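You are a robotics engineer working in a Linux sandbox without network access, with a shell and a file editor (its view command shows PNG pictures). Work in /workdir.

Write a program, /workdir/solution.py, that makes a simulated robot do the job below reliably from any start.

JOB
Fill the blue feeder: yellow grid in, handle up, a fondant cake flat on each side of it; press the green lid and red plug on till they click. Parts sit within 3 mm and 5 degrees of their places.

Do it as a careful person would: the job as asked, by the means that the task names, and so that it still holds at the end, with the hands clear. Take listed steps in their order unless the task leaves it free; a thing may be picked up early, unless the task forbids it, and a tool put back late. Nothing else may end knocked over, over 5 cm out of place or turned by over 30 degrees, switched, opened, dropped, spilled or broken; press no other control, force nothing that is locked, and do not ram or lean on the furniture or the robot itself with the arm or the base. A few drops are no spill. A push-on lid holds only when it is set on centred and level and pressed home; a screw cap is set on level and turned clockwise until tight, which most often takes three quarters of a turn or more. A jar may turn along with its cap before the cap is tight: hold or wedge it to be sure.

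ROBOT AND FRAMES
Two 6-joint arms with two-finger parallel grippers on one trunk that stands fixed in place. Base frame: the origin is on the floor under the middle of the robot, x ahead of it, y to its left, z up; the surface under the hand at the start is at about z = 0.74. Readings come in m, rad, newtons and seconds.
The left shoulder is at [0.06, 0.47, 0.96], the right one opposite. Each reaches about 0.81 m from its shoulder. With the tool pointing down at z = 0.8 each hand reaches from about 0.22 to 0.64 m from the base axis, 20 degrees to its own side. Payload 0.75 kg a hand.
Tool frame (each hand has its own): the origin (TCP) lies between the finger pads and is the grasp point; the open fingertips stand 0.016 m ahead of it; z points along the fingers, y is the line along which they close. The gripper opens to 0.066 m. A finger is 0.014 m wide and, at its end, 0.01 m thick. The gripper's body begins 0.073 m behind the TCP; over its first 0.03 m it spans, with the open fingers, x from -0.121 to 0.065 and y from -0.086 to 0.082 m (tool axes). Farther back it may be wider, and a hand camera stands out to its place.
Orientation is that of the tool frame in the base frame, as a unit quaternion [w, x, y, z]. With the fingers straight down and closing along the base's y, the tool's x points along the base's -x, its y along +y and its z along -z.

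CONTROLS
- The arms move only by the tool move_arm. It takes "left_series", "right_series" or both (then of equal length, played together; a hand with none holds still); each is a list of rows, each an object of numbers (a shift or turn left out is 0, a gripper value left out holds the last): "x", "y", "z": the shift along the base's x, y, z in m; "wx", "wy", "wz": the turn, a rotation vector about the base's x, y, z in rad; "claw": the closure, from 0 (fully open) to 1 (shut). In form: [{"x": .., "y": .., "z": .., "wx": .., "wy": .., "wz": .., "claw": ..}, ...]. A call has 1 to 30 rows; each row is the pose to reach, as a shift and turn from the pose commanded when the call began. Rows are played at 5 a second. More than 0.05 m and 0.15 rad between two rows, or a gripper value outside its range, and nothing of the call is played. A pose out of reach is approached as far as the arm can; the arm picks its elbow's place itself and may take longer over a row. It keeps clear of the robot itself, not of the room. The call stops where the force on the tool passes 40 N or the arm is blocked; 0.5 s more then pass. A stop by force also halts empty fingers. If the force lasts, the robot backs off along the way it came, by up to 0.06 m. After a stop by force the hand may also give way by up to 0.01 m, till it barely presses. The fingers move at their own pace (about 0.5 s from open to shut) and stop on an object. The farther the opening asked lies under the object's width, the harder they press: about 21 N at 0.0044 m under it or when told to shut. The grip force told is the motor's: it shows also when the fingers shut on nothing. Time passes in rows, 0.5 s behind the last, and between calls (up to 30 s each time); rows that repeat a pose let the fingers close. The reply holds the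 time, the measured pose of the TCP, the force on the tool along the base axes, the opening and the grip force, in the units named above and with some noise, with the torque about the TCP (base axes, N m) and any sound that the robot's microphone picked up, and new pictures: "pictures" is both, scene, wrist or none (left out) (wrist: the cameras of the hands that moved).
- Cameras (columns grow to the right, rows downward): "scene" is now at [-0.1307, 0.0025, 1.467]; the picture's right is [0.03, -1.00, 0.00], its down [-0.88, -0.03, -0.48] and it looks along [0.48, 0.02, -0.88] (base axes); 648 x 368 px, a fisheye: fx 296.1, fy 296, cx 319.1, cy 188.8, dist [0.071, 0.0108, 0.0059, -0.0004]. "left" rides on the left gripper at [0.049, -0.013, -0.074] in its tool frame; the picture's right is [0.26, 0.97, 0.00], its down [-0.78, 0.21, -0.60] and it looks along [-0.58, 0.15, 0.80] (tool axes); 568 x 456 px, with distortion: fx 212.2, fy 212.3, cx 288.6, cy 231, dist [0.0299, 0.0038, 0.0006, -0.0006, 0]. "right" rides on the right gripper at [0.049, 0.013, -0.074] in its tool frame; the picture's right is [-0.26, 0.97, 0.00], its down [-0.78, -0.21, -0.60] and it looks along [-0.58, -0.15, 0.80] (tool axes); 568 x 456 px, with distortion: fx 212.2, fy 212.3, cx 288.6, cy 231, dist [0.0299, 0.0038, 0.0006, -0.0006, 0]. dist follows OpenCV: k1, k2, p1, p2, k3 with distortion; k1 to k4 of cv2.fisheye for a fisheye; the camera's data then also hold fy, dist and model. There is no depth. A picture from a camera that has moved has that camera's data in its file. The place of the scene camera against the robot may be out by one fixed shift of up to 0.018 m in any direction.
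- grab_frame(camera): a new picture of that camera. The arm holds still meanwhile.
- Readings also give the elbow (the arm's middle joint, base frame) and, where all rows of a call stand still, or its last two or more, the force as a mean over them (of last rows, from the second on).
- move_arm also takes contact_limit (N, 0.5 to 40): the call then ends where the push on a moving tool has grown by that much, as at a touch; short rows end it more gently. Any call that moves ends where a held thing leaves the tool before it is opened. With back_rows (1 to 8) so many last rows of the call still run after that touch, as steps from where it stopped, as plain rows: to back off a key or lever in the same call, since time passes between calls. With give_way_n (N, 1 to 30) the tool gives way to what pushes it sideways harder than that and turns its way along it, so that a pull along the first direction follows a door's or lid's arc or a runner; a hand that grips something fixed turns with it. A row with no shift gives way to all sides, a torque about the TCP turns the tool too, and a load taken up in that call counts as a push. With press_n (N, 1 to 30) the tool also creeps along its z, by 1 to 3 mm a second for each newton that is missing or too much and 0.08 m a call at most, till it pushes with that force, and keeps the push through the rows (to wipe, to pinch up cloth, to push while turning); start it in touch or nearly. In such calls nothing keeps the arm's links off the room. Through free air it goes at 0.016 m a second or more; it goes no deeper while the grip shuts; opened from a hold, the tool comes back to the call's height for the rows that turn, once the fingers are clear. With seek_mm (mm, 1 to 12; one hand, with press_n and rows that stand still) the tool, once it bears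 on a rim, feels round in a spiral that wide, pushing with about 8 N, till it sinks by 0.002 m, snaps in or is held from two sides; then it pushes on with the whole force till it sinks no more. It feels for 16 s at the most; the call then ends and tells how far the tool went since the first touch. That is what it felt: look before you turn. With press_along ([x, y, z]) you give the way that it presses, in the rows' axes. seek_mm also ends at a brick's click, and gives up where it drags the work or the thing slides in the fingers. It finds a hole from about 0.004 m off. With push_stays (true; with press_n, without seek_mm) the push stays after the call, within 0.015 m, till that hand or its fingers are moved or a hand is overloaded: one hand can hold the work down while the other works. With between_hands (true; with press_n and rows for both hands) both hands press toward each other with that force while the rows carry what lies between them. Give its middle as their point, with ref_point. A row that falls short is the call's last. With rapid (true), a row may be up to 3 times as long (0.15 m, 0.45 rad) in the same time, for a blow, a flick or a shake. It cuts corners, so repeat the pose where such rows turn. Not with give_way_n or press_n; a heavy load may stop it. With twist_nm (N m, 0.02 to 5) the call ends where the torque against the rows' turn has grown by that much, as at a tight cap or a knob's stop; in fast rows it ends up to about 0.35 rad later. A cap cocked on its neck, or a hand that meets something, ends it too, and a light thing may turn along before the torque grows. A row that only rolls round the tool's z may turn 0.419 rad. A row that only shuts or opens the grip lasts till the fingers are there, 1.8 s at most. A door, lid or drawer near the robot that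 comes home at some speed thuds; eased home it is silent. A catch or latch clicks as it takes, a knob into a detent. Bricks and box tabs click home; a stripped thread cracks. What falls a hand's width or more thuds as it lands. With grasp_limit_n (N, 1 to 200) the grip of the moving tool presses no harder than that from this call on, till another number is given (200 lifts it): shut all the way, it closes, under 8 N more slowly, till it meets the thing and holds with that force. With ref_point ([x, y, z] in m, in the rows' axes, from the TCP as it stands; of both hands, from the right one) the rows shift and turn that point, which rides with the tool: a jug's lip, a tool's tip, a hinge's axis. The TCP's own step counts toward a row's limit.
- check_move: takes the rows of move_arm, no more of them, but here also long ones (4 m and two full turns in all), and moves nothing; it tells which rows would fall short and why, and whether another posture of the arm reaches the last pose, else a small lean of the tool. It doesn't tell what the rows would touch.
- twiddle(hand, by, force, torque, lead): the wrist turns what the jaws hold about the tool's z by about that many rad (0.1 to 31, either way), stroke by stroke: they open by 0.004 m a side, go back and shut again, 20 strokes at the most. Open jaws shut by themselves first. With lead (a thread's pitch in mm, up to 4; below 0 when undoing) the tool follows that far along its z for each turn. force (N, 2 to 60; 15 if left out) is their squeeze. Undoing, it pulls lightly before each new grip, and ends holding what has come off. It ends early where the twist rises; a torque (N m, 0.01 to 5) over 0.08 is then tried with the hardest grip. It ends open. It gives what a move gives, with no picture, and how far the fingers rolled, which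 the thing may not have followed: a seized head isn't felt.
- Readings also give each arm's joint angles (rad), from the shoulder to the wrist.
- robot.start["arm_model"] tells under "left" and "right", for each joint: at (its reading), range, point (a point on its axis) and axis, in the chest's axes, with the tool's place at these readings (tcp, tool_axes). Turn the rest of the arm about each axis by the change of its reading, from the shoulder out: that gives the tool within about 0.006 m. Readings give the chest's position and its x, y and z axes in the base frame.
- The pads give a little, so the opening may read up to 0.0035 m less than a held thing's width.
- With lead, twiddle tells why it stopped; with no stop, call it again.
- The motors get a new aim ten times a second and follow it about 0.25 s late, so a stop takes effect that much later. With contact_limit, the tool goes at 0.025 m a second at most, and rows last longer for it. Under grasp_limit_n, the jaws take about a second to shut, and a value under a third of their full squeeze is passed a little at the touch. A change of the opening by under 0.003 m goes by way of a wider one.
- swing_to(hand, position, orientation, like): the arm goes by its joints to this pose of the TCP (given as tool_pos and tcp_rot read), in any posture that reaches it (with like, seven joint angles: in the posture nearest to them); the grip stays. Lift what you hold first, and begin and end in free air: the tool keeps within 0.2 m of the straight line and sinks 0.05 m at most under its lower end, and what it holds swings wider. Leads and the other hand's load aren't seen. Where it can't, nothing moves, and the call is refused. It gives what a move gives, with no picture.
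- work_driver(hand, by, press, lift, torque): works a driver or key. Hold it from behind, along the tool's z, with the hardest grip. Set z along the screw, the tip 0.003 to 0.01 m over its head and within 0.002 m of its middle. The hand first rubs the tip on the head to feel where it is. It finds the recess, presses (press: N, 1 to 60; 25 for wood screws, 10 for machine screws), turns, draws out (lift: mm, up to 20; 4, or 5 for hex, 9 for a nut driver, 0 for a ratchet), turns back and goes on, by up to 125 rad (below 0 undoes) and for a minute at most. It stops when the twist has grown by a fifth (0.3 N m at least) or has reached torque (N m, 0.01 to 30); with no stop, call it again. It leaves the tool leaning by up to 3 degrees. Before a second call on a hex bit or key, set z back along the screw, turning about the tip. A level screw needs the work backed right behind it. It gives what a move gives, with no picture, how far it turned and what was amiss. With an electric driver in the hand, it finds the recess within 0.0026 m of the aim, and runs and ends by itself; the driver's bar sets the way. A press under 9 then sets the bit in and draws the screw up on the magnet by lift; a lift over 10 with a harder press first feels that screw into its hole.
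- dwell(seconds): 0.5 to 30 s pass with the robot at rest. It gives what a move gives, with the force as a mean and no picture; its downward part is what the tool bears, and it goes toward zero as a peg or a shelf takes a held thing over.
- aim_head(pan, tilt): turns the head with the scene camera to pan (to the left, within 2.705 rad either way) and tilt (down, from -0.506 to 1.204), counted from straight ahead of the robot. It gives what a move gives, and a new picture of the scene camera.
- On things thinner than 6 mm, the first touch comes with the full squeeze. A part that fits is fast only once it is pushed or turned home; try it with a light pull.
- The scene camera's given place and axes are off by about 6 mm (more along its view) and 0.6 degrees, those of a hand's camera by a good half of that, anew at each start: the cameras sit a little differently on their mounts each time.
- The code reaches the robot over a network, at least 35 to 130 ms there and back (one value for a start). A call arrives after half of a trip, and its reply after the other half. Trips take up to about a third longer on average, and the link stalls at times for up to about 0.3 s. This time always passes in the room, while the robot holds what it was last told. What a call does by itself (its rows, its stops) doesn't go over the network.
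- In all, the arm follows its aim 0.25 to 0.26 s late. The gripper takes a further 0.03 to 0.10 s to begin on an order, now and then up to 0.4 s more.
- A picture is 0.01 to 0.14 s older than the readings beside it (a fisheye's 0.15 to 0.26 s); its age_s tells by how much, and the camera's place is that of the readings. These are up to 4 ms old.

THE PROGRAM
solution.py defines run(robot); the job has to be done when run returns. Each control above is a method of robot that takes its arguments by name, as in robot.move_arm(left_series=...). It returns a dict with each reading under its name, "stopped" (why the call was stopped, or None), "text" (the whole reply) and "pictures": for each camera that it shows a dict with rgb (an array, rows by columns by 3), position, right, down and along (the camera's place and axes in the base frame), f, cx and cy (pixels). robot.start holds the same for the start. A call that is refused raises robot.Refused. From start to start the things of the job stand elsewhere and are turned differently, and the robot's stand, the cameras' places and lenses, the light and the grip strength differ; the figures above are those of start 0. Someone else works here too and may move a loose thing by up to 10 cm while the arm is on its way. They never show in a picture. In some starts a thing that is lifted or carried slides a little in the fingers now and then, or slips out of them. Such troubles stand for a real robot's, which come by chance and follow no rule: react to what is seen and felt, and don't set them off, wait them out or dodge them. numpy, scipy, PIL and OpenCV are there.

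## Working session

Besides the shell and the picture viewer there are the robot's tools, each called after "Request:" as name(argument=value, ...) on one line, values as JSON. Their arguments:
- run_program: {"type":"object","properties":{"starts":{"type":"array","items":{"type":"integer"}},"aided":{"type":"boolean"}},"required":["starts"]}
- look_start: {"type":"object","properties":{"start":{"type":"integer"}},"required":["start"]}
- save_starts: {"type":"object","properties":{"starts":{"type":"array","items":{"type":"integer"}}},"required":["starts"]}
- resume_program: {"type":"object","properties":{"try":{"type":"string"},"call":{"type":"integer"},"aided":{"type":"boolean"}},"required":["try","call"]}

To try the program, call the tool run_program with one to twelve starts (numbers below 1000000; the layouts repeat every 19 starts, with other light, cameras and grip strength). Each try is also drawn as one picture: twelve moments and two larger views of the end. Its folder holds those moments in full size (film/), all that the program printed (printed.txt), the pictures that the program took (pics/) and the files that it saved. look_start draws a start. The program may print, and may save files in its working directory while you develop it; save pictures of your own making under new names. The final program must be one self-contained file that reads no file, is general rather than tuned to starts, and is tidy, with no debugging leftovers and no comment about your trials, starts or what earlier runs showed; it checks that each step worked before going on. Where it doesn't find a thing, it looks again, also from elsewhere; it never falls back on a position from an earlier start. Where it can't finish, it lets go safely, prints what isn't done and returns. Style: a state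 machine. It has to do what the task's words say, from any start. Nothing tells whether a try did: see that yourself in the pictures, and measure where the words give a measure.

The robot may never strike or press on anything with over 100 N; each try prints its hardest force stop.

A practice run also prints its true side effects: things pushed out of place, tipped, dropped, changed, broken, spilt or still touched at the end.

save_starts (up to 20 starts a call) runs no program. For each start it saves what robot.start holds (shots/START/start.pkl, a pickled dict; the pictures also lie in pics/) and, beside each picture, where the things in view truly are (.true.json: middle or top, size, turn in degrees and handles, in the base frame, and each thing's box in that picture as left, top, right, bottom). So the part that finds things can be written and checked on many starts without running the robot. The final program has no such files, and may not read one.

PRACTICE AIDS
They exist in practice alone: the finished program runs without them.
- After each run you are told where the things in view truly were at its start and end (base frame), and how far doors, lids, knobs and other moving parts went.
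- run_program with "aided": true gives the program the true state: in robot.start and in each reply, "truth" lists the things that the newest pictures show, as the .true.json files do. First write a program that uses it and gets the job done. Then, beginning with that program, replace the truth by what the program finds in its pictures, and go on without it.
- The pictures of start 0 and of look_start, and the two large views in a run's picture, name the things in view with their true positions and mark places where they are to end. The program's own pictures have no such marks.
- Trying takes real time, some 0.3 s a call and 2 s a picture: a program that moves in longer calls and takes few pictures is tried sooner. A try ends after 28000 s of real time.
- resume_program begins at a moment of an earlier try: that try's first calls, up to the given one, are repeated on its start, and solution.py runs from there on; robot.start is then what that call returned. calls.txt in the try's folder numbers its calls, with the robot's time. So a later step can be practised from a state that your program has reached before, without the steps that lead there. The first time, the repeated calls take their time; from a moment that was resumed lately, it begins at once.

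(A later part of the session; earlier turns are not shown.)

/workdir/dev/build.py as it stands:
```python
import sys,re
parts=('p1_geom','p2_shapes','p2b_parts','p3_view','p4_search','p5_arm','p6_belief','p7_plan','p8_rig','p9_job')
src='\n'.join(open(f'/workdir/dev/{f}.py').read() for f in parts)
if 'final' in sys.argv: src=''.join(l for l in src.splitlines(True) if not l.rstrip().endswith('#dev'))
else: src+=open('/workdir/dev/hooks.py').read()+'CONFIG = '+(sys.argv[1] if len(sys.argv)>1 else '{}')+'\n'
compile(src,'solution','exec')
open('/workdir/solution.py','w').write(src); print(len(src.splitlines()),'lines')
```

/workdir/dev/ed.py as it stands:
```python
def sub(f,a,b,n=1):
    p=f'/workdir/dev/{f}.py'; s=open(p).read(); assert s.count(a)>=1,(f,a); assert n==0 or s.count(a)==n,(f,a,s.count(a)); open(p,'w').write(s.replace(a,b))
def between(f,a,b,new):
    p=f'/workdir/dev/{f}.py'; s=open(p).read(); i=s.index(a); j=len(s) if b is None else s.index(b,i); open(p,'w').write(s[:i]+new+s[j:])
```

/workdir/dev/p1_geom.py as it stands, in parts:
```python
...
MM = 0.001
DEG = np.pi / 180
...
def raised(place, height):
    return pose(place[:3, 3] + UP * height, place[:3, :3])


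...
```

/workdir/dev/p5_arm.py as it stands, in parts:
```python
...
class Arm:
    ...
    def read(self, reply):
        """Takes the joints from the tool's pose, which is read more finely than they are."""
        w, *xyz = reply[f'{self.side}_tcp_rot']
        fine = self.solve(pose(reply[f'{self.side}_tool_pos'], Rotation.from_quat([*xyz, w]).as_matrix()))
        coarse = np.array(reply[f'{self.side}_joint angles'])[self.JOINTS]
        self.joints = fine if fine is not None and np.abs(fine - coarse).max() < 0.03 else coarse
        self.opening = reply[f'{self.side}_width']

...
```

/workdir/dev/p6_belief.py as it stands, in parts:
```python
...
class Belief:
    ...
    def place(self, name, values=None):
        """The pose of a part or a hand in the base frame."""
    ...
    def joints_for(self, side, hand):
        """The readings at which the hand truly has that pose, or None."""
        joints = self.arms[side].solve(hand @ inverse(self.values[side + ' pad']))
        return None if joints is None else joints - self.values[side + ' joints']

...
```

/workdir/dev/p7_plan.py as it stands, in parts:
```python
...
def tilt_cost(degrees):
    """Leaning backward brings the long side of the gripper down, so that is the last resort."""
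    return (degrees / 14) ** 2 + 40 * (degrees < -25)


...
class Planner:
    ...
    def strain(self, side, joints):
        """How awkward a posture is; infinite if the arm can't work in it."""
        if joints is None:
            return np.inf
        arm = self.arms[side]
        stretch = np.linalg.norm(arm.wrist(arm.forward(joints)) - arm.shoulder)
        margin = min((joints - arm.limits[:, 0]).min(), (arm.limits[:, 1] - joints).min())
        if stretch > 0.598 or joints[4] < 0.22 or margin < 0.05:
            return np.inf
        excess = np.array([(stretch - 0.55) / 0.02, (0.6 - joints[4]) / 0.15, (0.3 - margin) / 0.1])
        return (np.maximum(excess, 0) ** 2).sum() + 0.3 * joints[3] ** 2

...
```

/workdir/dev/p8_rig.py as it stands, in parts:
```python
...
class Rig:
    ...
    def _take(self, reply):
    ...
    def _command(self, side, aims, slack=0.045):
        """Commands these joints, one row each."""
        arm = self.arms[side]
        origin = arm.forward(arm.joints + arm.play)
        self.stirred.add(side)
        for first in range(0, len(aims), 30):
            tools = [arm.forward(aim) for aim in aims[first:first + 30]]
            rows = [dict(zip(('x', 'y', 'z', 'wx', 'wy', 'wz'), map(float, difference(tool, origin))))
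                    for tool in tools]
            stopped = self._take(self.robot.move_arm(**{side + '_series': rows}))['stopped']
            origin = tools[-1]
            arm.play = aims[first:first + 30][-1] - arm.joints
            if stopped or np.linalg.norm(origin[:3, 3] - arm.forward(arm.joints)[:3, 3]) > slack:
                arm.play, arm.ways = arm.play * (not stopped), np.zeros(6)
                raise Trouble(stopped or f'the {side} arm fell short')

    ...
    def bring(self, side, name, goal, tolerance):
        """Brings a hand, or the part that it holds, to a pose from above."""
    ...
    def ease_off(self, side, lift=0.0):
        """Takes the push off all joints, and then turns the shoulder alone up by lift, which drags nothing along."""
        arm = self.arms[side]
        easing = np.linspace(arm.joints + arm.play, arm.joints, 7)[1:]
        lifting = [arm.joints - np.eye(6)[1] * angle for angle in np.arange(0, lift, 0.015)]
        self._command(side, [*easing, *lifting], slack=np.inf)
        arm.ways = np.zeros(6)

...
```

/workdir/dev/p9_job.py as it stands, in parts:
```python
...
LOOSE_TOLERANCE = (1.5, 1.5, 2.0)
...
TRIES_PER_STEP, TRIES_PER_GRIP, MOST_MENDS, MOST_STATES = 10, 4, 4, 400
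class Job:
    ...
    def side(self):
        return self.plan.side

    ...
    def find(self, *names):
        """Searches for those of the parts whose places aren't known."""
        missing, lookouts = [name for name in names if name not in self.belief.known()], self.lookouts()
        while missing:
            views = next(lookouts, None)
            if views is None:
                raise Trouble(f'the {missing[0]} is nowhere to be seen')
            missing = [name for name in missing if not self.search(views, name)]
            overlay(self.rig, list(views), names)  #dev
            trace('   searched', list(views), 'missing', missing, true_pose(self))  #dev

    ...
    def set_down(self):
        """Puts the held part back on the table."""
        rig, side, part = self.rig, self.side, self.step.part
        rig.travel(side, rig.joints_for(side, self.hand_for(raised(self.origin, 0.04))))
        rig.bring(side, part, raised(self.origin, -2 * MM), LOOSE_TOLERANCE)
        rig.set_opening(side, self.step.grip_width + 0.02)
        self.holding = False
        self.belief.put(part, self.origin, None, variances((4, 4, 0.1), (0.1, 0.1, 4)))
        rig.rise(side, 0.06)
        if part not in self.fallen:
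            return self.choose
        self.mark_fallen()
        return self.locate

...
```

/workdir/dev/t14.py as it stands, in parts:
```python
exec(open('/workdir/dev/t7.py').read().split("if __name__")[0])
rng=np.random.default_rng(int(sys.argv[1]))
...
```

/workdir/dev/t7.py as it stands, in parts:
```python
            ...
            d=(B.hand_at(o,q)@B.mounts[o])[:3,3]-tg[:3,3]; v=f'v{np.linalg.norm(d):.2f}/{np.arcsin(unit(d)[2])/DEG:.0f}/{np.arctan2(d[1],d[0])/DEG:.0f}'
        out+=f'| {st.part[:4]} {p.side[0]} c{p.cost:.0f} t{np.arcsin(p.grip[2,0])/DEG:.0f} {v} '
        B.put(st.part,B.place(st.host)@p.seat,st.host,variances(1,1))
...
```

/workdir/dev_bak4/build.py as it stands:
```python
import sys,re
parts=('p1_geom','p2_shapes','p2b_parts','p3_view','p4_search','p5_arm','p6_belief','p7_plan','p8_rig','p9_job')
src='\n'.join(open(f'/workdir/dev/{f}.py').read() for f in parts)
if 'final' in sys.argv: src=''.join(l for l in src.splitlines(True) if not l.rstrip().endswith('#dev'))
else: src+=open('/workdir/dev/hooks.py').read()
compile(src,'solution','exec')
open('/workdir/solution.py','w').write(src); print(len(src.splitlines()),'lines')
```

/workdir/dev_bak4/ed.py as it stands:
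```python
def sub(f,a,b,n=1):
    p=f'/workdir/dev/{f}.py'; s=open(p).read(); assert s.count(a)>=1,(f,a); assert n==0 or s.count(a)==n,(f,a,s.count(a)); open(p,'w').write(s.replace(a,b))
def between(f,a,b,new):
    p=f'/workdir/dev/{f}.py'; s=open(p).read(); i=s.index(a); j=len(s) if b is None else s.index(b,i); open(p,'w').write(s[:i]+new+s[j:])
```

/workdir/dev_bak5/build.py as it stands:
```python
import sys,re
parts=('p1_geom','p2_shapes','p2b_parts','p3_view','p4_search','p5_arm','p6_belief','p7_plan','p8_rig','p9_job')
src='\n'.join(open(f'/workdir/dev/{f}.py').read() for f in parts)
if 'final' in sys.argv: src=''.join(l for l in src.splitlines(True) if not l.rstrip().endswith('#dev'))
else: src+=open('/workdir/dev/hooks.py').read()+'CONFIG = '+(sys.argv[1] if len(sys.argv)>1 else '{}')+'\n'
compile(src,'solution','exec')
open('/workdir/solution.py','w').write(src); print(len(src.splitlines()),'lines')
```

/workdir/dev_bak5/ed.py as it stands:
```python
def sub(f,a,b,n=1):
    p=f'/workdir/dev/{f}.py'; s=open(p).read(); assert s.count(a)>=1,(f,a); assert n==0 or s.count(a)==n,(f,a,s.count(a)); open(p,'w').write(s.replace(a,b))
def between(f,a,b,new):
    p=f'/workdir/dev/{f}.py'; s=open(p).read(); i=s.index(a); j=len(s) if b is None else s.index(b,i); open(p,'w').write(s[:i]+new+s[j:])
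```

```bash
cd /workdir; cat > /tmp/e.py <<'EOF'
s=open('/workdir/dev/t7.py').read()
s=s.replace("""        out+=f'| {st.part[:4]} {p.side[0]} c{p.cost:.0f} t{np.arcsin(p.grip[2,0])/DEG:.0f} {v} '""","""        A=B.arms[p.side]; el=min(B.joints_for(p.side,h)[2] for h in (raised(hand,st.entry+.03),raised(hand,st.drop),B.place(st.part)@p.grip,raised(B.place(st.part)@p.grip,.06)))
        out+=f'| {st.part[:4]} {p.side[0]} c{p.cost:.0f} t{-np.arcsin(p.grip[2,0])/DEG:.0f} e{el:.2f} {v[:5]} '""")
open('/workdir/dev/t7.py','w').write(s)
EOF
python3 /tmp/e.py; python3 dev/t7.py 2 3 5 8 15 18 1 9 16 > /tmp/a.txt &
sleep 3; cat > /tmp/e.py <<'EOF'
exec(open('/workdir/dev/ed.py').read())
sub('p7_plan',"""        excess = np.array([(stretch - 0.55) / 0.02, (0.6 - joints[4]) / 0.15, (0.3 - margin) / 0.1])
""","""        excess = np.array([(stretch - 0.55) / 0.02, (stretch - 0.58) / 0.003,
                           (0.6 - joints[4]) / 0.15, (0.3 - margin) / 0.1])
""")
EOF
python3 /tmp/e.py;  python3 dev/t7.py 2 3 5 8 15 18 1 9 16 > /tmp/b.txt; wait; cat /tmp/a.txt; echo; cat /tmp/b.txt
```

```text
2: | grid l c19 t30 e0.77 v0.26 | firs l c4 t-20 e0.82 v0.22 | seco l c15 t40 e0.71 v0.26 | lid r c5 t25 e0.93 v0.26 | plug r c5 t30 e1.03 v0.26  3.5s
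3: | grid l c18 t30 e0.75 v0.26 | firs l c5 t30 e0.92 v0.26 | seco l c11 t40 e0.84 v0.26 | lid r c0 t-0 e1.42 v0.26 | plug r c0 t-0 e1.40 v0.26  3.4s
5: | grid l c11 t-20 e0.74 v0.22 | firs l c2 t-20 e0.99 v0.22 | seco l c11 t35 e0.71 v0.26 | lid r c3 t-20 e0.87 v0.22 | plug r c3 t25 e0.98 v0.26  4.0s
8: | grid l c11 t-20 e0.76 v0.22 | firs l c15 t20 e0.61 v0.26 | seco l c18 t30 e0.58 v0.26 | lid r c11 t40 e0.85 v0.22 | plug r c10 t35 e0.77 v0.26  3.0s
15: | grid r c14 t-20 e0.68 v0.22 | firs l c4 t-20 e0.80 v0.22 | seco l c21 t50 e0.95 v0.22 | lid r c0 t-0 e1.37 v0.26 | plug r c0 t-0 e1.35 v0.26  2.5s
18: | grid l c15 t-20 e0.59 v0.22 | firs l c3 t-20 e0.89 v0.22 | seco l c14 t40 e0.71 v0.26 | lid r c13 t40 e0.79 v0.22 | plug r c9 t35 e0.78 v0.26  4.5s
1: | grid l c6 t-10 e0.83 v0.26 | firs l c1 t-10 e1.05 v0.26 | seco l c4 t-20 e0.78 v0.22 | lid r c7 t35 e0.92 v0.26 | plug r c7 t35 e0.97 v0.22  4.0s
9: | grid l c6 t-10 e0.82 v0.22 | firs l c1 t-10 e1.01 v0.26 | seco l c4 t-20 e0.87 v0.22 | lid l c9 t35 e0.95 v0.26 | plug r c6 t30 e0.87 v0.26  3.4s
16: | grid l c5 t-10 e1.05 v0.22 | firs l c1 t10 e1.11 v0.26 | seco l c1 t-10 e0.91 v0.22 | lid r c10 t30 e0.74 v0.26 | plug r c7 t35 e0.95 v0.22  3.5s

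2: | grid l c19 t30 e0.77 v0.26 | firs l c4 t-20 e0.82 v0.22 | seco l c16 t45 e0.81 v0.26 | lid r c5 t25 e0.93 v0.26 | plug r c5 t30 e1.03 v0.26  3.2s
3: | grid l c18 t30 e0.75 v0.26 | firs l c5 t30 e0.92 v0.26 | seco l c11 t40 e0.84 v0.26 | lid r c0 t-0 e1.42 v0.26 | plug r c0 t-0 e1.40 v0.26  2.9s
5: | grid l c12 t-20 e0.74 v0.22 | firs l c2 t-20 e0.99 v0.22 | seco l c11 t40 e0.81 v0.26 | lid r c3 t-20 e0.87 v0.22 | plug r c3 t25 e0.98 v0.26  2.7s
8: | grid l c11 t-20 e0.76 v0.22 | firs l c29 t30 e0.65 v0.26 | seco l c19 t50 e0.92 v0.26 | lid r c11 t40 e0.85 v0.22 | plug r c10 t40 e0.92 v0.22  3.5s
15: | grid r c15 t25 e0.80 v0.30 | firs l c4 t-20 e0.80 v0.22 | seco l c21 t50 e0.95 v0.22 | lid r c0 t-0 e1.37 v0.26 | plug r c0 t-0 e1.35 v0.26  2.8s
18: | grid l c18 t30 e0.81 v0.26 | firs l c3 t-20 e0.89 v0.22 | seco l c15 t45 e0.80 v0.26 | lid r c13 t40 e0.79 v0.22 | plug r c9 t35 e0.78 v0.26  4.8s
1: | grid l c6 t-10 e0.83 v0.26 | firs l c1 t-10 e1.05 v0.26 | seco l c4 t-20 e0.78 v0.22 | lid r c7 t35 e0.92 v0.26 | plug r c7 t35 e0.97 v0.22  4.6s
9: | grid l c6 t-10 e0.82 v0.22 | firs l c1 t-10 e1.01 v0.26 | seco l c4 t-20 e0.87 v0.22 | lid l c9 t35 e0.95 v0.26 | plug r c6 t30 e0.87 v0.26  3.2s
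16: | grid l c5 t-10 e1.05 v0.22 | firs l c1 t10 e1.11 v0.26 | seco l c1 t-10 e0.91 v0.22 | lid r c10 t35 e0.90 v0.22 | plug r c7 t35 e0.95 v0.22  4.1s
```

```bash
cd /workdir; cat > /tmp/e.py <<'EOF'
exec(open('/workdir/dev/ed.py').read())
sub('p7_plan',"40 * (degrees < -25)","40 * (degrees < -27)")
sub('p8_rig',"""            stopped = self._take(self.robot.move_arm(**{side + '_series': rows}))['stopped']
""","""            reply = self._take(self.robot.move_arm(**{side + '_series': rows}))
            stopped = reply['stopped'] or ('out of reach' in reply['text'] and f'the {side} arm is at a limit')
""")
sub('p9_job',"""        rig.bring(side, part, raised(self.origin, -2 * MM), LOOSE_TOLERANCE)
""","""        rig.bring(side, part, self.origin, LOOSE_TOLERANCE)
        rig.ease_off(side)
""")
sub('p9_job',"""            if views is None:
                raise""","""            if views is None:
                self.setbacks += TRIES_PER_STEP // 2
                raise""")
EOF
python3 /tmp/e.py; python3 dev/build.py; for i in 65 67 68 69 70 71 73 74 59 72; do echo -n "$i:$((i%19)) "; done
```

```text
1974 lines
65:8 67:10 68:11 69:12 70:13 71:14 73:16 74:17 59:2 72:15 
```

Request:
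run_program(starts=[65,67,68,69,70,71,73,74,59,72], aided=true)

```text
start 65: the program ran to its end; ended at 210 s after 116 calls; force stops 0; side effects: none; picture: runs/024_start65/film.png
truly, at the start (base frame, m): fondant feeder middle [0.515, 0.052, 0.767], turned -95.0 degrees; bee grid middle [0.49, 0.234, 0.762], turned -89.0 degrees; fondant cake middle [0.624, 0.274, 0.759], turned 81.0 degrees; fondant cake middle [0.536, 0.387, 0.759], turned -176.0 degrees; feeder lid middle [0.501, -0.106, 0.754], turned -88.0 degrees; vent plug middle [0.611, -0.113, 0.751], turned 104.0 degrees; kitchen scale tare button middle [0.414, -0.39, 0.759], slid to -0.0 (shut 0.0, open 0.002); kitchen scale middle [0.49, -0.335, 0.749], turned -90.0 degrees
truly, at the end (base frame, m): fondant feeder middle [0.515, 0.051, 0.767], turned -95.0 degrees; bee grid middle [0.516, 0.051, 0.766], turned -95.0 degrees; fondant cake middle [0.624, 0.274, 0.759], turned 81.0 degrees; fondant cake middle [0.484, 0.055, 0.766], turned 85.0 degrees; feeder lid middle [0.501, -0.106, 0.754], turned -88.0 degrees; vent plug middle [0.611, -0.113, 0.751], turned 104.0 degrees; kitchen scale middle [0.49, -0.335, 0.749], turned -90.0 degrees; wire bow middle [0.698, 0.7, 0.75], turned -90.0 degrees
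truly, parts that move: kitchen scale tare button slides from 0 (shut) to 2 (open) mm: -0 at the start, -0 to -0 on the way, -0 at the end; opened carton front flap turns from 0 (shut) to 150 (open) degrees: -0 at the start, -0 to -0 on the way, -0 at the end; opened carton left flap turns from 0 (shut) to 150 (open) degrees: -0 at the start, -0 to -0 on the way, -0 at the end
choose: no hand can take the second cake to its place
choose: no hand can take the second cake to its place
Not done: the second cake is not in its place; the lid is not in its place; the plug is not in its place
t 210.2  grid [-0.3 -1.0 0.8 -0.2 -0.3 0.1] TRUE -0.9 -1.1 z767 yaw0 feeder [515, 52, 767];  first cake [-4.6 0.6 -0.4 0.0 -0.2 0.0] TRUE -4.8 0.2 z766 yaw0 feeder [515, 51, 767];  first cake [0.6 0.6 -0.2 0.0 -0.4 0.1] TRUE 1.3 -0.3 z766 yaw0 feeder [515, 51, 767]

start 67: the program ran to its end; ended at 484 s after 249 calls; force stops 0; side effects: none; picture: runs/024_start67/film.png
truly, at the start (base frame, m): fondant feeder middle [0.286, 0.066, 0.767], turned -90.0 degrees; bee grid middle [0.301, 0.238, 0.762], turned -109.0 degrees; fondant cake middle [0.419, 0.182, 0.759], turned 84.0 degrees; fondant cake middle [0.282, 0.355, 0.759], turned -2.0 degrees; feeder lid middle [0.304, -0.076, 0.754], turned -88.0 degrees; vent plug middle [0.223, -0.179, 0.751], turned -79.0 degrees; marker pen middle [0.48, 0.13, 0.749], turned -82.0 degrees; silicone spatula middle [0.51, 0.36, 0.746], turned -86.0 degrees; top wax paper sheet middle [0.564, -0.193, 0.741]; middle wax paper sheet middle [0.563, -0.195, 0.741]; bottom wax paper sheet middle [0.562, -0.197, 0.74]; kitchen scale middle [0.29, -0.335, 0.749], turned -90.0 degrees; opened carton front flap middle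 [0.738, 0.117, 0.985], turned to -0.0 degrees (shut 0.0, open 150.0); opened carton left flap middle [0.768, 0.181, 0.989], turned to -0.0 degrees (shut 0.0, open 150.0); kitchen scale tare button middle [0.214, -0.39, 0.759], slid to -0.0 (shut 0.0, open 0.002)
truly, at the end (base frame, m): fondant feeder middle [0.287, 0.067, 0.767], turned -91.0 degrees; feeder lid middle [0.287, 0.067, 0.8], turned 89.0 degrees; vent plug middle [0.287, 0.067, 0.817], turned 170.0 degrees; wire bow middle [0.498, 0.7, 0.75], turned -90.0 degrees; kitchen scale middle [0.29, -0.335, 0.749], turned -90.0 degrees; silicone spatula middle [0.51, 0.36, 0.746], turned -86.0 degrees; yellow-ended wooden block middle [0.669, -0.322, 0.797], turned -135.0 degrees; plain wooden block middle [0.672, -0.337, 0.759], turned -137.0 degrees
truly, parts that move: opened carton front flap turns from 0 (shut) to 150 (open) degrees: -0 at the start, -0 to -0 on the way, -0 at the end; opened carton left flap turns from 0 (shut) to 150 (open) degrees: -0 at the start, -0 to -0 on the way, -0 at the end; kitchen scale tare button slides from 0 (shut) to 2 (open) mm: -0 at the start, -0 to -0 on the way, -0 at the end; opened carton right flap turns from 0 (shut) to 150 (open) degrees: -0 at the start, -0 to -0 on the way, -0 at the end
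lower: the lid has caught on the feeder
The feeder is filled and shut.
t 483.5  grid [-0.2 0.2 0.4 0.1 0.1 -0.4] TRUE 0.0 0.0 z767 yaw0 feeder [286, 68, 767];  second cake [0.5 0.2 -0.3 0.1 -0.0 0.1] TRUE 0.6 -0.5 z766 yaw1 feeder [286, 68, 767];  first cake [-0.1 -1.8 -0.2 0.0 0.0 0.3] TRUE 0.5 -1.5 z766 yaw1 feeder [286, 68, 767];  first cake [0.5 0.5 -0.2 -0.0 0.1 0.0] TRUE 0.4 0.5 z766 yaw0 feeder [286, 68, 767];  lid [-0.0 -0.3 0.6 -0.1 0.1 0.3] TRUE 0.0 0.0 z800 yaw0 feeder [287, 67, 767];  plug [-0.1 -0.2 -1.1 0.0 -0.0 0.0] TRUE 0.0 0.0 z817 yaw81 feeder [287, 67, 800]

start 68: the program ran to its end; ended at 528 s after 274 calls; force stops 0; side effects: none; picture: runs/024_start68/film.png
truly, at the start (base frame, m): fondant feeder middle [0.432, 0.058, 0.767], turned -87.0 degrees; bee grid middle [0.386, 0.209, 0.762], turned -96.0 degrees; fondant cake middle [0.348, 0.403, 0.759], turned 88.0 degrees; fondant cake middle [0.489, 0.327, 0.759], turned 175.0 degrees; feeder lid middle [0.387, -0.086, 0.754], turned -88.0 degrees; vent plug middle [0.444, -0.192, 0.751], turned -10.0 degrees; silicone spatula middle [0.61, 0.36, 0.746], turned -86.0 degrees; marker pen middle [0.58, 0.13, 0.749], turned -82.0 degrees; kitchen scale middle [0.39, -0.335, 0.749], turned -90.0 degrees; opened carton front flap middle [0.838, 0.117, 0.985], turned to -0.0 degrees (shut 0.0, open 150.0); opened carton left flap middle [0.868, 0.181, 0.989], turned to -0.0 degrees (shut 0.0, open 150.0)
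truly, at the end (base frame, m): fondant feeder middle [0.431, 0.059, 0.767], turned -87.0 degrees; feeder lid middle [0.431, 0.059, 0.8], turned -87.0 degrees; vent plug middle [0.431, 0.059, 0.817], turned -116.0 degrees; kitchen scale tare button middle [0.314, -0.39, 0.759], slid to -0.0 (shut 0.0, open 0.002); kitchen scale middle [0.39, -0.335, 0.749], turned -90.0 degrees; wire bow middle [0.598, 0.7, 0.75], turned -90.0 degrees; silicone spatula middle [0.61, 0.36, 0.746], turned -86.0 degrees
truly, parts that move: opened carton front flap turns from 0 (shut) to 150 (open) degrees: -0 at the start, -0 to -0 on the way, -0 at the end; opened carton left flap turns from 0 (shut) to 150 (open) degrees: -0 at the start, -0 to -0 on the way, -0 at the end; kitchen scale tare button slides from 0 (shut) to 2 (open) mm: -0 at the start, -0 to -0 on the way, -0 at the end
carry: stopped in row 20 (left hand): the held thing left the tool; the commanded pose is now the measured one
grasp: stopped in row 6 (left hand): the held thing left the tool; the commanded pose is now the measured one
The feeder is filled and shut.
t 528.5  grid [-0.5 -0.6 1.0 -0.1 0.2 -0.0] TRUE -0.1 -1.0 z767 yaw0 feeder [432, 59, 767];  first cake [-1.7 -0.1 -0.0 0.0 0.1 -0.9] TRUE -2.7 -0.4 z766 yaw-1 feeder [432, 59, 767];  second cake [1.3 2.6 0.1 0.0 0.0 -0.6] TRUE 1.7 1.5 z766 yaw-1 feeder [432, 59, 767];  second cake [-1.0 -0.5 0.0 0.0 0.1 -0.3] TRUE -1.4 -1.4 z766 yaw-1 feeder [432, 59, 767];  lid [0.3 -0.1 -0.0 0.2 -0.1 -0.2] TRUE 0.0 0.0 z800 yaw0 feeder [432, 59, 767];  plug [-0.2 0.4 -0.9 -0.0 0.5 0.0] TRUE 0.0 0.0 z817 yaw-29 feeder [431, 59, 800]

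start 69: the program ran to its end; ended at 376 s after 206 calls; force stops 0; side effects: none; picture: runs/024_start69/film.png
truly, at the start (base frame, m): fondant feeder middle [0.323, 0.057, 0.767], turned -89.0 degrees; bee grid middle [0.417, 0.205, 0.762], turned -98.0 degrees; fondant cake middle [0.354, 0.397, 0.759], turned 102.0 degrees; fondant cake middle [0.467, 0.342, 0.759], turned 99.0 degrees; feeder lid middle [0.33, -0.103, 0.754], turned -85.0 degrees; vent plug middle [0.275, -0.202, 0.751], turned -88.0 degrees; marker pen middle [0.53, 0.13, 0.749], turned -82.0 degrees; silicone spatula middle [0.56, 0.36, 0.746], turned -86.0 degrees; top wax paper sheet middle [0.614, -0.193, 0.741]; middle wax paper sheet middle [0.613, -0.195, 0.741]; bottom wax paper sheet middle [0.612, -0.197, 0.74]; kitchen scale middle [0.34, -0.335, 0.749], turned -90.0 degrees
truly, at the end (base frame, m): fondant feeder middle [0.323, 0.057, 0.767], turned -89.0 degrees; feeder lid middle [0.323, 0.057, 0.8], turned 91.0 degrees; vent plug middle [0.323, 0.057, 0.817], turned 164.0 degrees; kitchen scale tare button middle [0.264, -0.39, 0.759], slid to -0.0 (shut 0.0, open 0.002); wire bow middle [0.548, 0.7, 0.75], turned -90.0 degrees; kitchen scale middle [0.34, -0.335, 0.749], turned -90.0 degrees; silicone spatula middle [0.56, 0.36, 0.746], turned -86.0 degrees
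truly, parts that move: kitchen scale tare button slides from 0 (shut) to 2 (open) mm: -0 at the start, -0 to -0 on the way, -0 at the end; opened carton front flap turns from 0 (shut) to 150 (open) degrees: -0 at the start, -0 to -0 on the way, -0 at the end; opened carton left flap turns from 0 (shut) to 150 (open) degrees: -0 at the start, -0 to -0 on the way, -0 at the end
The feeder is filled and shut.
t 376.0  grid [-0.7 -0.2 0.8 -0.2 -0.1 -0.0] TRUE -1.0 -1.0 z767 yaw0 feeder [324, 58, 767];  first cake [0.4 0.6 -0.1 -0.0 0.0 -0.4] TRUE -0.6 -0.5 z766 yaw0 feeder [324, 58, 767];  second cake [0.2 1.1 0.0 0.0 0.1 -0.1] TRUE -0.4 0.5 z766 yaw0 feeder [324, 58, 767];  lid [0.1 -0.1 0.3 0.2 -0.4 0.0] TRUE 0.0 0.0 z800 yaw0 feeder [323, 57, 767];  plug [-0.2 -0.1 -0.5 0.3 -0.3 0.0] TRUE 0.0 0.0 z817 yaw74 feeder [323, 57, 800]

start 70: the program ran to its end; ended at 382 s after 203 calls; force stops 0; side effects: none; picture: runs/024_start70/film.png
truly, at the start (base frame, m): fondant feeder middle [0.368, 0.04, 0.767], turned -88.0 degrees; bee grid middle [0.341, 0.222, 0.762], turned -165.0 degrees; fondant cake middle [0.448, 0.455, 0.759], turned 151.0 degrees; fondant cake middle [0.482, 0.236, 0.759], turned 43.0 degrees; feeder lid middle [0.382, -0.099, 0.754], turned -92.0 degrees; vent plug middle [0.325, -0.206, 0.751], turned -53.0 degrees; silicone spatula middle [0.61, 0.36, 0.746], turned -86.0 degrees; marker pen middle [0.58, 0.13, 0.749], turned -82.0 degrees; kitchen scale middle [0.39, -0.335, 0.749], turned -90.0 degrees
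truly, at the end (base frame, m): fondant feeder middle [0.368, 0.039, 0.767], turned -88.0 degrees; feeder lid middle [0.368, 0.039, 0.8], turned -88.0 degrees; vent plug middle [0.368, 0.039, 0.817], turned -180.0 degrees; kitchen scale tare button middle [0.314, -0.39, 0.759], slid to -0.0 (shut 0.0, open 0.002); kitchen scale middle [0.39, -0.335, 0.749], turned -90.0 degrees; wire bow middle [0.598, 0.7, 0.75], turned -90.0 degrees; silicone spatula middle [0.61, 0.36, 0.746], turned -86.0 degrees
truly, parts that move: kitchen scale tare button slides from 0 (shut) to 2 (open) mm: -0 at the start, -0 to -0 on the way, -0 at the end; opened carton front flap turns from 0 (shut) to 150 (open) degrees: -0 at the start, -0 to -0 on the way, -0 at the end; opened carton left flap turns from 0 (shut) to 150 (open) degrees: -0 at the start, -0 to -0 on the way, -0 at the end
The feeder is filled and shut.
t 382.0  grid [-0.3 -0.6 0.6 -0.1 0.2 -0.1] TRUE -1.0 0.0 z767 yaw0 feeder [368, 39, 767];  first cake [-0.3 -0.1 -0.2 -0.0 0.0 -0.3] TRUE -0.1 0.5 z766 yaw0 feeder [368, 39, 767];  second cake [0.2 0.3 -0.0 0.0 0.1 -0.1] TRUE -0.9 -0.4 z766 yaw0 feeder [368, 39, 767];  lid [-0.3 -0.5 0.5 0.2 0.2 0.4] TRUE 0.0 0.0 z800 yaw0 feeder [368, 40, 767];  plug [0.2 -0.3 -1.0 -0.1 -0.3 0.0] TRUE 0.0 0.0 z817 yaw88 feeder [368, 39, 800]

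start 71: the program ran to its end; ended at 502 s after 270 calls; force stops 0; side effects: none; picture: runs/024_start71/film.png
truly, at the start (base frame, m): fondant feeder middle [0.432, 0.051, 0.767], turned -95.0 degrees; bee grid middle [0.467, 0.206, 0.762], turned 96.0 degrees; fondant cake middle [0.413, 0.383, 0.759], turned 142.0 degrees; fondant cake middle [0.545, 0.383, 0.759], turned 124.0 degrees; feeder lid middle [0.457, -0.096, 0.754], turned -92.0 degrees; vent plug middle [0.369, -0.213, 0.751], turned -159.0 degrees; kitchen scale middle [0.44, -0.335, 0.749], turned -90.0 degrees; marker pen middle [0.63, 0.13, 0.749], turned -82.0 degrees; silicone spatula middle [0.66, 0.36, 0.746], turned -86.0 degrees; kitchen scale tare button middle [0.364, -0.39, 0.759], slid to -0.0 (shut 0.0, open 0.002); top wax paper sheet middle [0.714, -0.193, 0.741]; middle wax paper sheet middle [0.713, -0.195, 0.741]; bottom wax paper sheet middle [0.712, -0.197, 0.74]
truly, at the end (base frame, m): fondant feeder middle [0.429, 0.051, 0.767], turned -95.0 degrees; feeder lid middle [0.429, 0.051, 0.8], turned -94.0 degrees; vent plug middle [0.429, 0.051, 0.817], turned 85.0 degrees; kitchen scale tare button middle [0.364, -0.39, 0.759], slid to -0.0 (shut 0.0, open 0.002); kitchen scale middle [0.44, -0.335, 0.749], turned -90.0 degrees; wire bow middle [0.648, 0.7, 0.75], turned -90.0 degrees
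truly, parts that move: kitchen scale tare button slides from 0 (shut) to 2 (open) mm: -0 at the start, -0 to -0 on the way, -0 at the end; opened carton front flap turns from 0 (shut) to 150 (open) degrees: -0 at the start, -0 to -0 on the way, -0 at the end
press: the plug didn't click
The feeder is filled and shut.
t 502.2  grid [1.0 0.7 0.5 -0.0 0.1 -0.0] TRUE 0.9 1.1 z767 yaw0 feeder [430, 52, 767];  second cake [-0.5 1.5 -0.2 0.0 -0.1 0.8] TRUE 0.1 1.6 z766 yaw1 feeder [430, 52, 767];  second cake [0.6 -0.7 -0.2 0.0 -0.0 0.3] TRUE 1.4 -1.3 z766 yaw1 feeder [430, 52, 767];  first cake [-0.6 -0.3 -0.1 0.0 0.1 0.1] TRUE -0.3 0.4 z766 yaw1 feeder [430, 52, 767];  lid [0.1 -0.5 1.2 0.1 -0.3 0.2] TRUE 0.0 0.0 z800 yaw0 feeder [430, 52, 767];  plug [0.0 -0.3 -1.2 0.0 -0.3 0.0] TRUE 0.0 0.0 z817 yaw0 feeder [429, 51, 800]

start 73: the program ran to its end; ended at 387 s after 213 calls; force stops 0; side effects: none; picture: runs/024_start73/film.png
truly, at the start (base frame, m): fondant feeder middle [0.471, 0.065, 0.767], turned -72.0 degrees; bee grid middle [0.416, 0.218, 0.762], turned -90.0 degrees; fondant cake middle [0.412, 0.389, 0.759], turned -153.0 degrees; fondant cake middle [0.531, 0.343, 0.759], turned -105.0 degrees; feeder lid middle [0.459, -0.095, 0.754], turned -86.0 degrees; vent plug middle [0.485, -0.204, 0.751], turned -117.0 degrees; silicone spatula middle [0.66, 0.36, 0.746], turned -86.0 degrees; marker pen middle [0.63, 0.13, 0.749], turned -82.0 degrees; kitchen scale middle [0.44, -0.335, 0.749], turned -90.0 degrees; kitchen scale tare button middle [0.364, -0.39, 0.759], slid to -0.0 (shut 0.0, open 0.002)
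truly, at the end (base frame, m): fondant feeder middle [0.47, 0.066, 0.767], turned -72.0 degrees; feeder lid middle [0.47, 0.066, 0.8], turned -72.0 degrees; vent plug middle [0.47, 0.066, 0.817], turned 9.0 degrees; kitchen scale tare button middle [0.364, -0.39, 0.759], slid to -0.0 (shut 0.0, open 0.002); kitchen scale middle [0.44, -0.335, 0.749], turned -90.0 degrees; wire bow middle [0.648, 0.7, 0.75], turned -90.0 degrees
truly, parts that move: kitchen scale tare button slides from 0 (shut) to 2 (open) mm: -0 at the start, -0 to -0 on the way, -0 at the end; opened carton front flap turns from 0 (shut) to 150 (open) degrees: -0 at the start, -0 to -0 on the way, -0 at the end; opened carton left flap turns from 0 (shut) to 150 (open) degrees: -0 at the start, -0 to -0 on the way, -0 at the end
The feeder is filled and shut.
t 387.0  grid [-0.9 -0.6 0.6 0.1 0.3 -0.1] TRUE -0.3 -1.0 z767 yaw0 feeder [470, 66, 767];  first cake [-0.1 -0.5 -0.3 -0.0 0.1 -0.1] TRUE 0.2 -0.1 z766 yaw0 feeder [470, 66, 767];  second cake [-0.9 0.5 -0.1 0.0 0.1 -0.2] TRUE -0.2 0.1 z766 yaw0 feeder [470, 66, 767];  lid [-0.1 -0.0 0.1 0.3 0.0 0.1] TRUE 0.0 0.0 z800 yaw0 feeder [470, 66, 767];  plug [0.1 0.1 -0.7 -0.3 0.0 -0.0] TRUE 0.0 0.0 z817 yaw82 feeder [470, 66, 800]

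start 74: the program ran to its end; ended at 395 s after 214 calls; force stops 0; side effects: none; picture: runs/024_start74/film.png
truly, at the start (base frame, m): fondant feeder middle [0.383, -0.04, 0.767], turned -85.0 degrees; bee grid middle [0.378, 0.121, 0.762], turned 30.0 degrees; fondant cake middle [0.346, 0.316, 0.759], turned 17.0 degrees; fondant cake middle [0.48, 0.284, 0.759], turned 124.0 degrees; feeder lid middle [0.384, -0.228, 0.754], turned -105.0 degrees; vent plug middle [0.529, -0.085, 0.751], turned 105.0 degrees; kitchen scale middle [0.39, -0.435, 0.749], turned -90.0 degrees; silicone spatula middle [0.61, 0.26, 0.746], turned -86.0 degrees; marker pen middle [0.58, 0.03, 0.749], turned -82.0 degrees; kitchen scale tare button middle [0.314, -0.49, 0.759], slid to -0.0 (shut 0.0, open 0.002); top wax paper sheet middle [0.664, -0.293, 0.741]; middle wax paper sheet middle [0.663, -0.295, 0.741]; bottom wax paper sheet middle [0.662, -0.297, 0.74]
truly, at the end (base frame, m): fondant feeder middle [0.382, -0.04, 0.767], turned -85.0 degrees; feeder lid middle [0.382, -0.04, 0.8], turned 95.0 degrees; vent plug middle [0.382, -0.04, 0.817], turned 121.0 degrees; kitchen scale tare button middle [0.314, -0.49, 0.759], slid to -0.0 (shut 0.0, open 0.002); kitchen scale middle [0.39, -0.435, 0.749], turned -90.0 degrees; wire bow middle [0.598, 0.6, 0.75], turned -90.0 degrees
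truly, parts that move: kitchen scale tare button slides from 0 (shut) to 2 (open) mm: -0 at the start, -0 to -0 on the way, -0 at the end; opened carton front flap turns from 0 (shut) to 150 (open) degrees: -0 at the start, -0 to -0 on the way, -0 at the end; opened carton left flap turns from 0 (shut) to 150 (open) degrees: -0 at the start, -0 to -0 on the way, -0 at the end; opened carton right flap turns from 0 (shut) to 150 (open) degrees: -0 at the start, -0 to -0 on the way, -0 at the end
The feeder is filled and shut.
t 394.5  grid [-0.3 -0.6 0.5 -0.2 -0.2 0.1] TRUE -0.1 -1.0 z767 yaw0 feeder [383, -39, 767];  first cake [-0.7 0.6 -0.3 -0.1 0.2 0.2] TRUE -1.4 -0.5 z766 yaw0 feeder [383, -39, 767];  second cake [-0.3 0.4 -0.0 -0.0 -0.0 -0.0] TRUE 0.3 -0.4 z766 yaw0 feeder [383, -39, 767];  lid [-0.0 -0.6 1.0 0.3 -0.0 -0.0] TRUE 0.0 0.0 z800 yaw0 feeder [383, -39, 767];  plug [-0.2 0.2 -1.0 -0.0 0.3 0.0] TRUE 0.0 0.0 z817 yaw26 feeder [382, -40, 800]

start 59: the program ran to its end; ended at 432 s after 259 calls; force stops 0; side effects: none; picture: runs/024_start59/film.png
truly, at the start (base frame, m): fondant feeder middle [0.5, -0.001, 0.767], turned -91.0 degrees; bee grid middle [0.572, 0.157, 0.762], turned -96.0 degrees; fondant cake middle [0.409, 0.276, 0.759], turned -93.0 degrees; fondant cake middle [0.62, 0.396, 0.759], turned -77.0 degrees; feeder lid middle [0.485, -0.141, 0.754], turned -91.0 degrees; vent plug middle [0.613, -0.123, 0.751], turned 53.0 degrees; kitchen scale middle [0.49, -0.385, 0.749], turned -90.0 degrees; kitchen scale tare button middle [0.414, -0.44, 0.759], slid to -0.0 (shut 0.0, open 0.002); marker pen middle [0.68, 0.08, 0.749], turned -82.0 degrees
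truly, at the end (base frame, m): fondant feeder middle [0.501, 0.001, 0.767], turned -89.0 degrees; feeder lid middle [0.501, 0.001, 0.8], turned -89.0 degrees; vent plug middle [0.501, 0.001, 0.817], turned 64.0 degrees; kitchen scale tare button middle [0.414, -0.44, 0.759], slid to -0.0 (shut 0.0, open 0.002); kitchen scale middle [0.49, -0.385, 0.749], turned -90.0 degrees; wire bow middle [0.698, 0.65, 0.75], turned -90.0 degrees
truly, parts that move: kitchen scale tare button slides from 0 (shut) to 2 (open) mm: -0 at the start, -0 to -0 on the way, -0 at the end; opened carton front flap turns from 0 (shut) to 150 (open) degrees: -0 at the start, -0 to -0 on the way, -0 at the end; opened carton left flap turns from 0 (shut) to 150 (open) degrees: -0 at the start, -0 to -0 on the way, -0 at the end
The feeder is filled and shut.
t 431.8  grid [0.9 0.9 0.5 0.1 -0.1 0.1] TRUE 0.0 1.0 z767 yaw0 feeder [502, 2, 767];  first cake [-1.1 -1.8 -0.0 0.1 -0.1 -0.2] TRUE -0.5 -1.5 z766 yaw-1 feeder [502, 2, 767];  first cake [1.5 2.3 -0.1 0.0 -0.0 0.0] TRUE 2.6 2.5 z766 yaw-0 feeder [502, 2, 767];  first cake [-0.1 0.4 -0.1 0.1 -0.0 0.2] TRUE 0.6 0.5 z766 yaw0 feeder [502, 2, 767];  second cake [1.1 -0.2 -0.1 -0.0 -0.0 -0.1] TRUE 0.5 0.5 z766 yaw0 feeder [502, 2, 767];  lid [-0.0 0.0 0.2 -0.5 -0.2 0.3] TRUE 0.0 0.0 z800 yaw0 feeder [501, 1, 767];  plug [0.2 -0.4 -0.9 -0.0 -0.1 0.0] TRUE 0.0 0.0 z817 yaw-27 feeder [501, 1, 800]

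start 72: the program ran to its end; ended at 424 s after 228 calls; force stops 0; side effects: none; picture: runs/024_start72/film.png
truly, at the start (base frame, m): fondant feeder middle [0.377, -0.095, 0.767], turned -101.0 degrees; bee grid middle [0.439, 0.058, 0.762], turned -99.0 degrees; fondant cake middle [0.309, 0.18, 0.759], turned -70.0 degrees; fondant cake middle [0.486, 0.186, 0.759], turned -43.0 degrees; feeder lid middle [0.364, -0.249, 0.754], turned -87.0 degrees; vent plug middle [0.368, -0.351, 0.751], turned 56.0 degrees; kitchen scale middle [0.39, -0.485, 0.749], turned -90.0 degrees; kitchen scale tare button middle [0.314, -0.54, 0.759], slid to -0.0 (shut 0.0, open 0.002); bottom wax paper sheet middle [0.662, -0.347, 0.74]; middle wax paper sheet middle [0.663, -0.345, 0.741]; top wax paper sheet middle [0.664, -0.343, 0.741]; marker pen middle [0.58, -0.02, 0.749], turned -82.0 degrees
truly, at the end (base frame, m): fondant feeder middle [0.377, -0.099, 0.767], turned -98.0 degrees; feeder lid middle [0.377, -0.099, 0.8], turned -98.0 degrees; vent plug middle [0.377, -0.099, 0.817], turned 139.0 degrees; kitchen scale tare button middle [0.314, -0.54, 0.759], slid to -0.0 (shut 0.0, open 0.002); kitchen scale middle [0.39, -0.485, 0.749], turned -90.0 degrees; wire bow middle [0.598, 0.55, 0.75], turned -90.0 degrees; bottom wax paper sheet middle [0.662, -0.347, 0.74]; middle wax paper sheet middle [0.663, -0.345, 0.741]; top wax paper sheet middle [0.664, -0.343, 0.741]
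truly, parts that move: kitchen scale tare button slides from 0 (shut) to 2 (open) mm: -0 at the start, -0 to -0 on the way, -0 at the end; opened carton front flap turns from 0 (shut) to 150 (open) degrees: -0 at the start, -0 to -0 on the way, -0 at the end; opened carton left flap turns from 0 (shut) to 150 (open) degrees: -0 at the start, -0 to -0 on the way, -0 at the end
The feeder is filled and shut.
t 424.0  grid [0.0 0.5 1.0 0.2 0.1 -0.3] TRUE -0.2 1.0 z767 yaw0 feeder [377, -95, 767];  second cake [0.2 -0.6 -0.2 0.0 0.0 -0.8] TRUE -1.0 -0.1 z766 yaw0 feeder [377, -95, 767];  first cake [1.2 -0.7 -0.1 -0.1 -0.1 0.6] TRUE 0.0 -0.1 z766 yaw1 feeder [377, -95, 767];  lid [0.7 1.2 2.8 -0.2 0.2 1.1] TRUE 0.0 0.0 z800 yaw0 feeder [378, -98, 767];  plug [-0.1 0.0 -0.9 -0.0 0.2 0.0] TRUE 0.0 0.0 z817 yaw58 feeder [377, -99, 800]
```

```bash
cd /workdir; grep -n -B26 -A30 "plug didn't click" runs/024_start71/trace.txt | cut -c1-220 | cut -d- -f2- ; echo; grep -B22 "lid has caught" runs/024_start67/trace.txt | cut -c1-220
```

```text
205    see r:plug 0.89/73/4
205 == reach plug
207    see r:plug 0.90/58/0
214    steer 0.9/20 1.2/17 0.4/13 0.1/9 0.2/5 0.5/2 1.1/-1 0.9/-3 [1.2 0.6 -2.7 0.6 -0.6 0.4]
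215    see r:plug 0.89/67/0
215    grip error [1.6 0.4 -3.1 0.6 -0.7 0.4]
215 == grasp plug
216    width 0.0286
218    see r:plug 0.69/63/0
218    in hand [-2.9 -0.1 -2.4 0.0 0.1 -0.0]
218 == carry plug
220    see l:lid 0.98/329/2  s:lid 0.78/182/1  r:lid -
223    see r:plug 0.71/67/1  l:plug 0.74/55/1  l:lid 0.97/295/2  s:plug 0.00/0/-1  s:lid 0.65/126/1  r:lid 0.82/138/6
223    offset [0.5 0.9 25.4 1.6 1.9 0.0] in hand [-2.7 -0.0 -2.5 -0.4 -0.0 0.1] TRUE 1.0 0.1 z843 yaw-19 feeder [430, 52, 800]
223 == align plug
230    steer 3.4/7 1.8/8 0.1/6 0.8/4 1.3/2 1.1/-0 0.4/0 [0.1 0.3 0.1 0.8 -0.5 -0.1]
231    see r:plug 0.79/64/1  l:plug 0.77/52/1  l:lid 0.92/258/1  s:plug 0.00/0/-1  s:lid 0.79/76/0  r:lid 0.86/124/3
231    offset [0.6 -0.3 15.1 -0.1 -0.8 0.0] in hand [-2.6 0.0 -2.6 -0.5 0.1 0.1] TRUE 1.0 0.1 z833 yaw-19 feeder [430, 52, 800]
231 == lower plug
235    steer 0.8/14 1.6/10 0.4/7 0.4/3 0.7/-0 [-0.1 -0.4 -0.4 0.6 -0.2 0.4]
236    see r:plug 0.70/53/0  l:plug 0.88/52/1  l:lid 0.97/237/1  s:plug 0.00/0/-1  s:lid 0.66/113/1  r:lid 0.88/140/1
236    offset [-0.3 0.2 0.8 0.1 -0.8 0.0] in hand [-2.5 0.1 -2.8 -0.9 0.1 0.3] TRUE 0.0 0.0 z818 yaw-19 feeder [430, 52, 800]
236 == press plug
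237    press 10 [-2.9, -3.9, 17.1] [0.4214, 0.0574, 0.8364]
239    press 16 [-2.9, -6.7, 19.6] [0.4212, 0.0572, 0.8365]
241    press 24 [-1.1, -2.8, 30.6] [0.4209, 0.0573, 0.8361]
172:242 TROUBLE the plug didn't click
242 == recover plug
244    see r:plug 0.80/76/0
244 == carry plug
246    see l:lid 0.98/280/2  s:lid 0.68/143/0  r:lid 0.81/156/1
248    see r:plug 0.77/75/0  l:plug 0.77/62/3  l:lid 0.98/280/1  s:plug 0.00/0/-1  s:lid 0.76/162/1  r:lid 0.78/161/3
248    offset [-0.3 1.4 37.7 0.4 -0.3 0.0] in hand [-2.8 0.2 -2.3 -1.0 -0.3 0.4] TRUE -0.1 1.0 z855 yaw0 feeder [429, 51, 800]
248 == align plug
255    steer 2.4/23 3.1/17 1.6/16 0.5/14 0.7/9 1.6/7 0.4/2 0.4/1 [-0.3 -0.1 0.9 0.5 0.1 0.1]
256    see r:plug 0.79/63/1  l:plug 0.77/63/1  l:lid 0.96/240/1  s:plug 0.00/0/-1  s:lid 0.74/133/0  r:lid 0.84/120/15
256    offset [-0.4 -0.5 15.5 0.4 -0.5 0.0] in hand [-2.8 0.2 -2.3 -1.1 -0.2 0.4] TRUE 0.0 0.0 z833 yaw0 feeder [429, 51, 800]
256 == lower plug
261    steer 1.1/14 1.2/11 0.7/7 1.1/4 1.0/-0 0.9/-1 [0.5 -0.2 -1.1 0.9 0.2 0.0]
262    see r:plug 0.74/59/0  l:plug 0.88/55/2  l:lid 0.96/191/0  s:plug 0.00/0/-1  s:lid 0.80/132/0  r:lid 0.85/104/1
262    offset [-0.4 -0.1 0.3 0.5 -0.8 0.0] in hand [-2.8 0.2 -2.3 -1.2 -0.2 0.5] TRUE 0.0 0.0 z818 yaw0 feeder [429, 51, 800]
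262 == press plug
263    TEXT heard: snap
263    press 10 [-5.0, -7.2, 13.9] [0.4232, 0.0545, 0.8361]
264    TEXT heard: pop
264 == release plug
266 == check plug
267    see l:lid 0.96/197/0  l:plug 0.85/51/1  s:lid 0.72/145/0  s:plug 0.87/36/0  r:lid 0.96/145/1  r:plug 0.85/53/2
267 FINAL offset plug [0.0 -0.3 -1.2 0.0 -0.3 0.0] TRUE 0.0 0.0 z817 yaw0 feeder [429, 51, 800]
267 == choose plug
267 == finish plug

145    see r:lid 0.87/168/5
145 == reach lid
147    see r:lid 0.89/187/0
152    steer 1.8/22 0.5/18 0.6/14 0.5/10 0.3/5 0.2/1 [-0.3 -0.2 1.3 0.8 -0.3 -0.1]
153    see r:lid 0.93/179/2
153    grip error [-0.1 0.1 1.3 0.9 -0.1 -0.2]
153 == grasp lid
154    width 0.0353
156    see r:lid 0.89/165/0
156    in hand [0.2 0.2 1.2 0.0 0.9 -0.2]
156 == carry lid
159    see l:feed 0.96/257/2  s:feed 0.85/192/1  r:feed 0.94/131/1
163    see r:lid 0.88/145/1  l:lid 0.82/193/1  l:feed 0.87/170/1  s:lid 0.91/108/0  s:feed 0.93/117/1  r:feed -
163    offset [-0.1 4.8 29.6 1.8 2.8 0.4] in hand [0.2 0.2 1.3 -0.1 0.6 -0.2] TRUE -0.1 4.0 z829 yaw1 feeder [286, 68, 767]
163 == align lid
170    steer 3.8/10 1.9/12 0.3/9 0.9/5 1.1/1 0.3/1 [-0.2 -0.0 0.7 0.1 -0.7 0.1]
171    see r:lid 0.87/141/1  l:lid 0.85/223/1  l:feed 0.70/107/33  s:lid 0.87/137/2  s:feed 0.90/72/2  r:feed -
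171    offset [-0.7 0.4 15.7 -0.6 -0.3 0.1] in hand [0.2 0.2 1.4 -0.1 0.6 -0.2] TRUE 0.0 0.0 z815 yaw1 feeder [286, 68, 767]
171 == lower lid
177    steer 1.0/14 1.5/9 2.8/4 2.4/5 1.3/2 1.3/1 0.6/1 [-0.2 -0.4 0.7 0.3 -0.6 0.0]
178    see r:lid 0.79/142/0  l:lid 0.91/252/2  l:feed 0.39/52/-1  s:lid 0.79/122/1  s:feed 0.50/42/-1  r:feed -  l!:feed 0.80/69/37  s!:feed 0.83/66/86  r!:feed 0.00/0/-1
178    offset [-5.2 -4.3 4.0 -0.4 -0.1 -0.1] in hand [0.2 0.2 1.4 -0.2 0.5 -0.2] TRUE 0.0 0.0 z802 yaw0 feeder [287, 68, 767]
178 TROUBLE the lid has caught on the feeder
```

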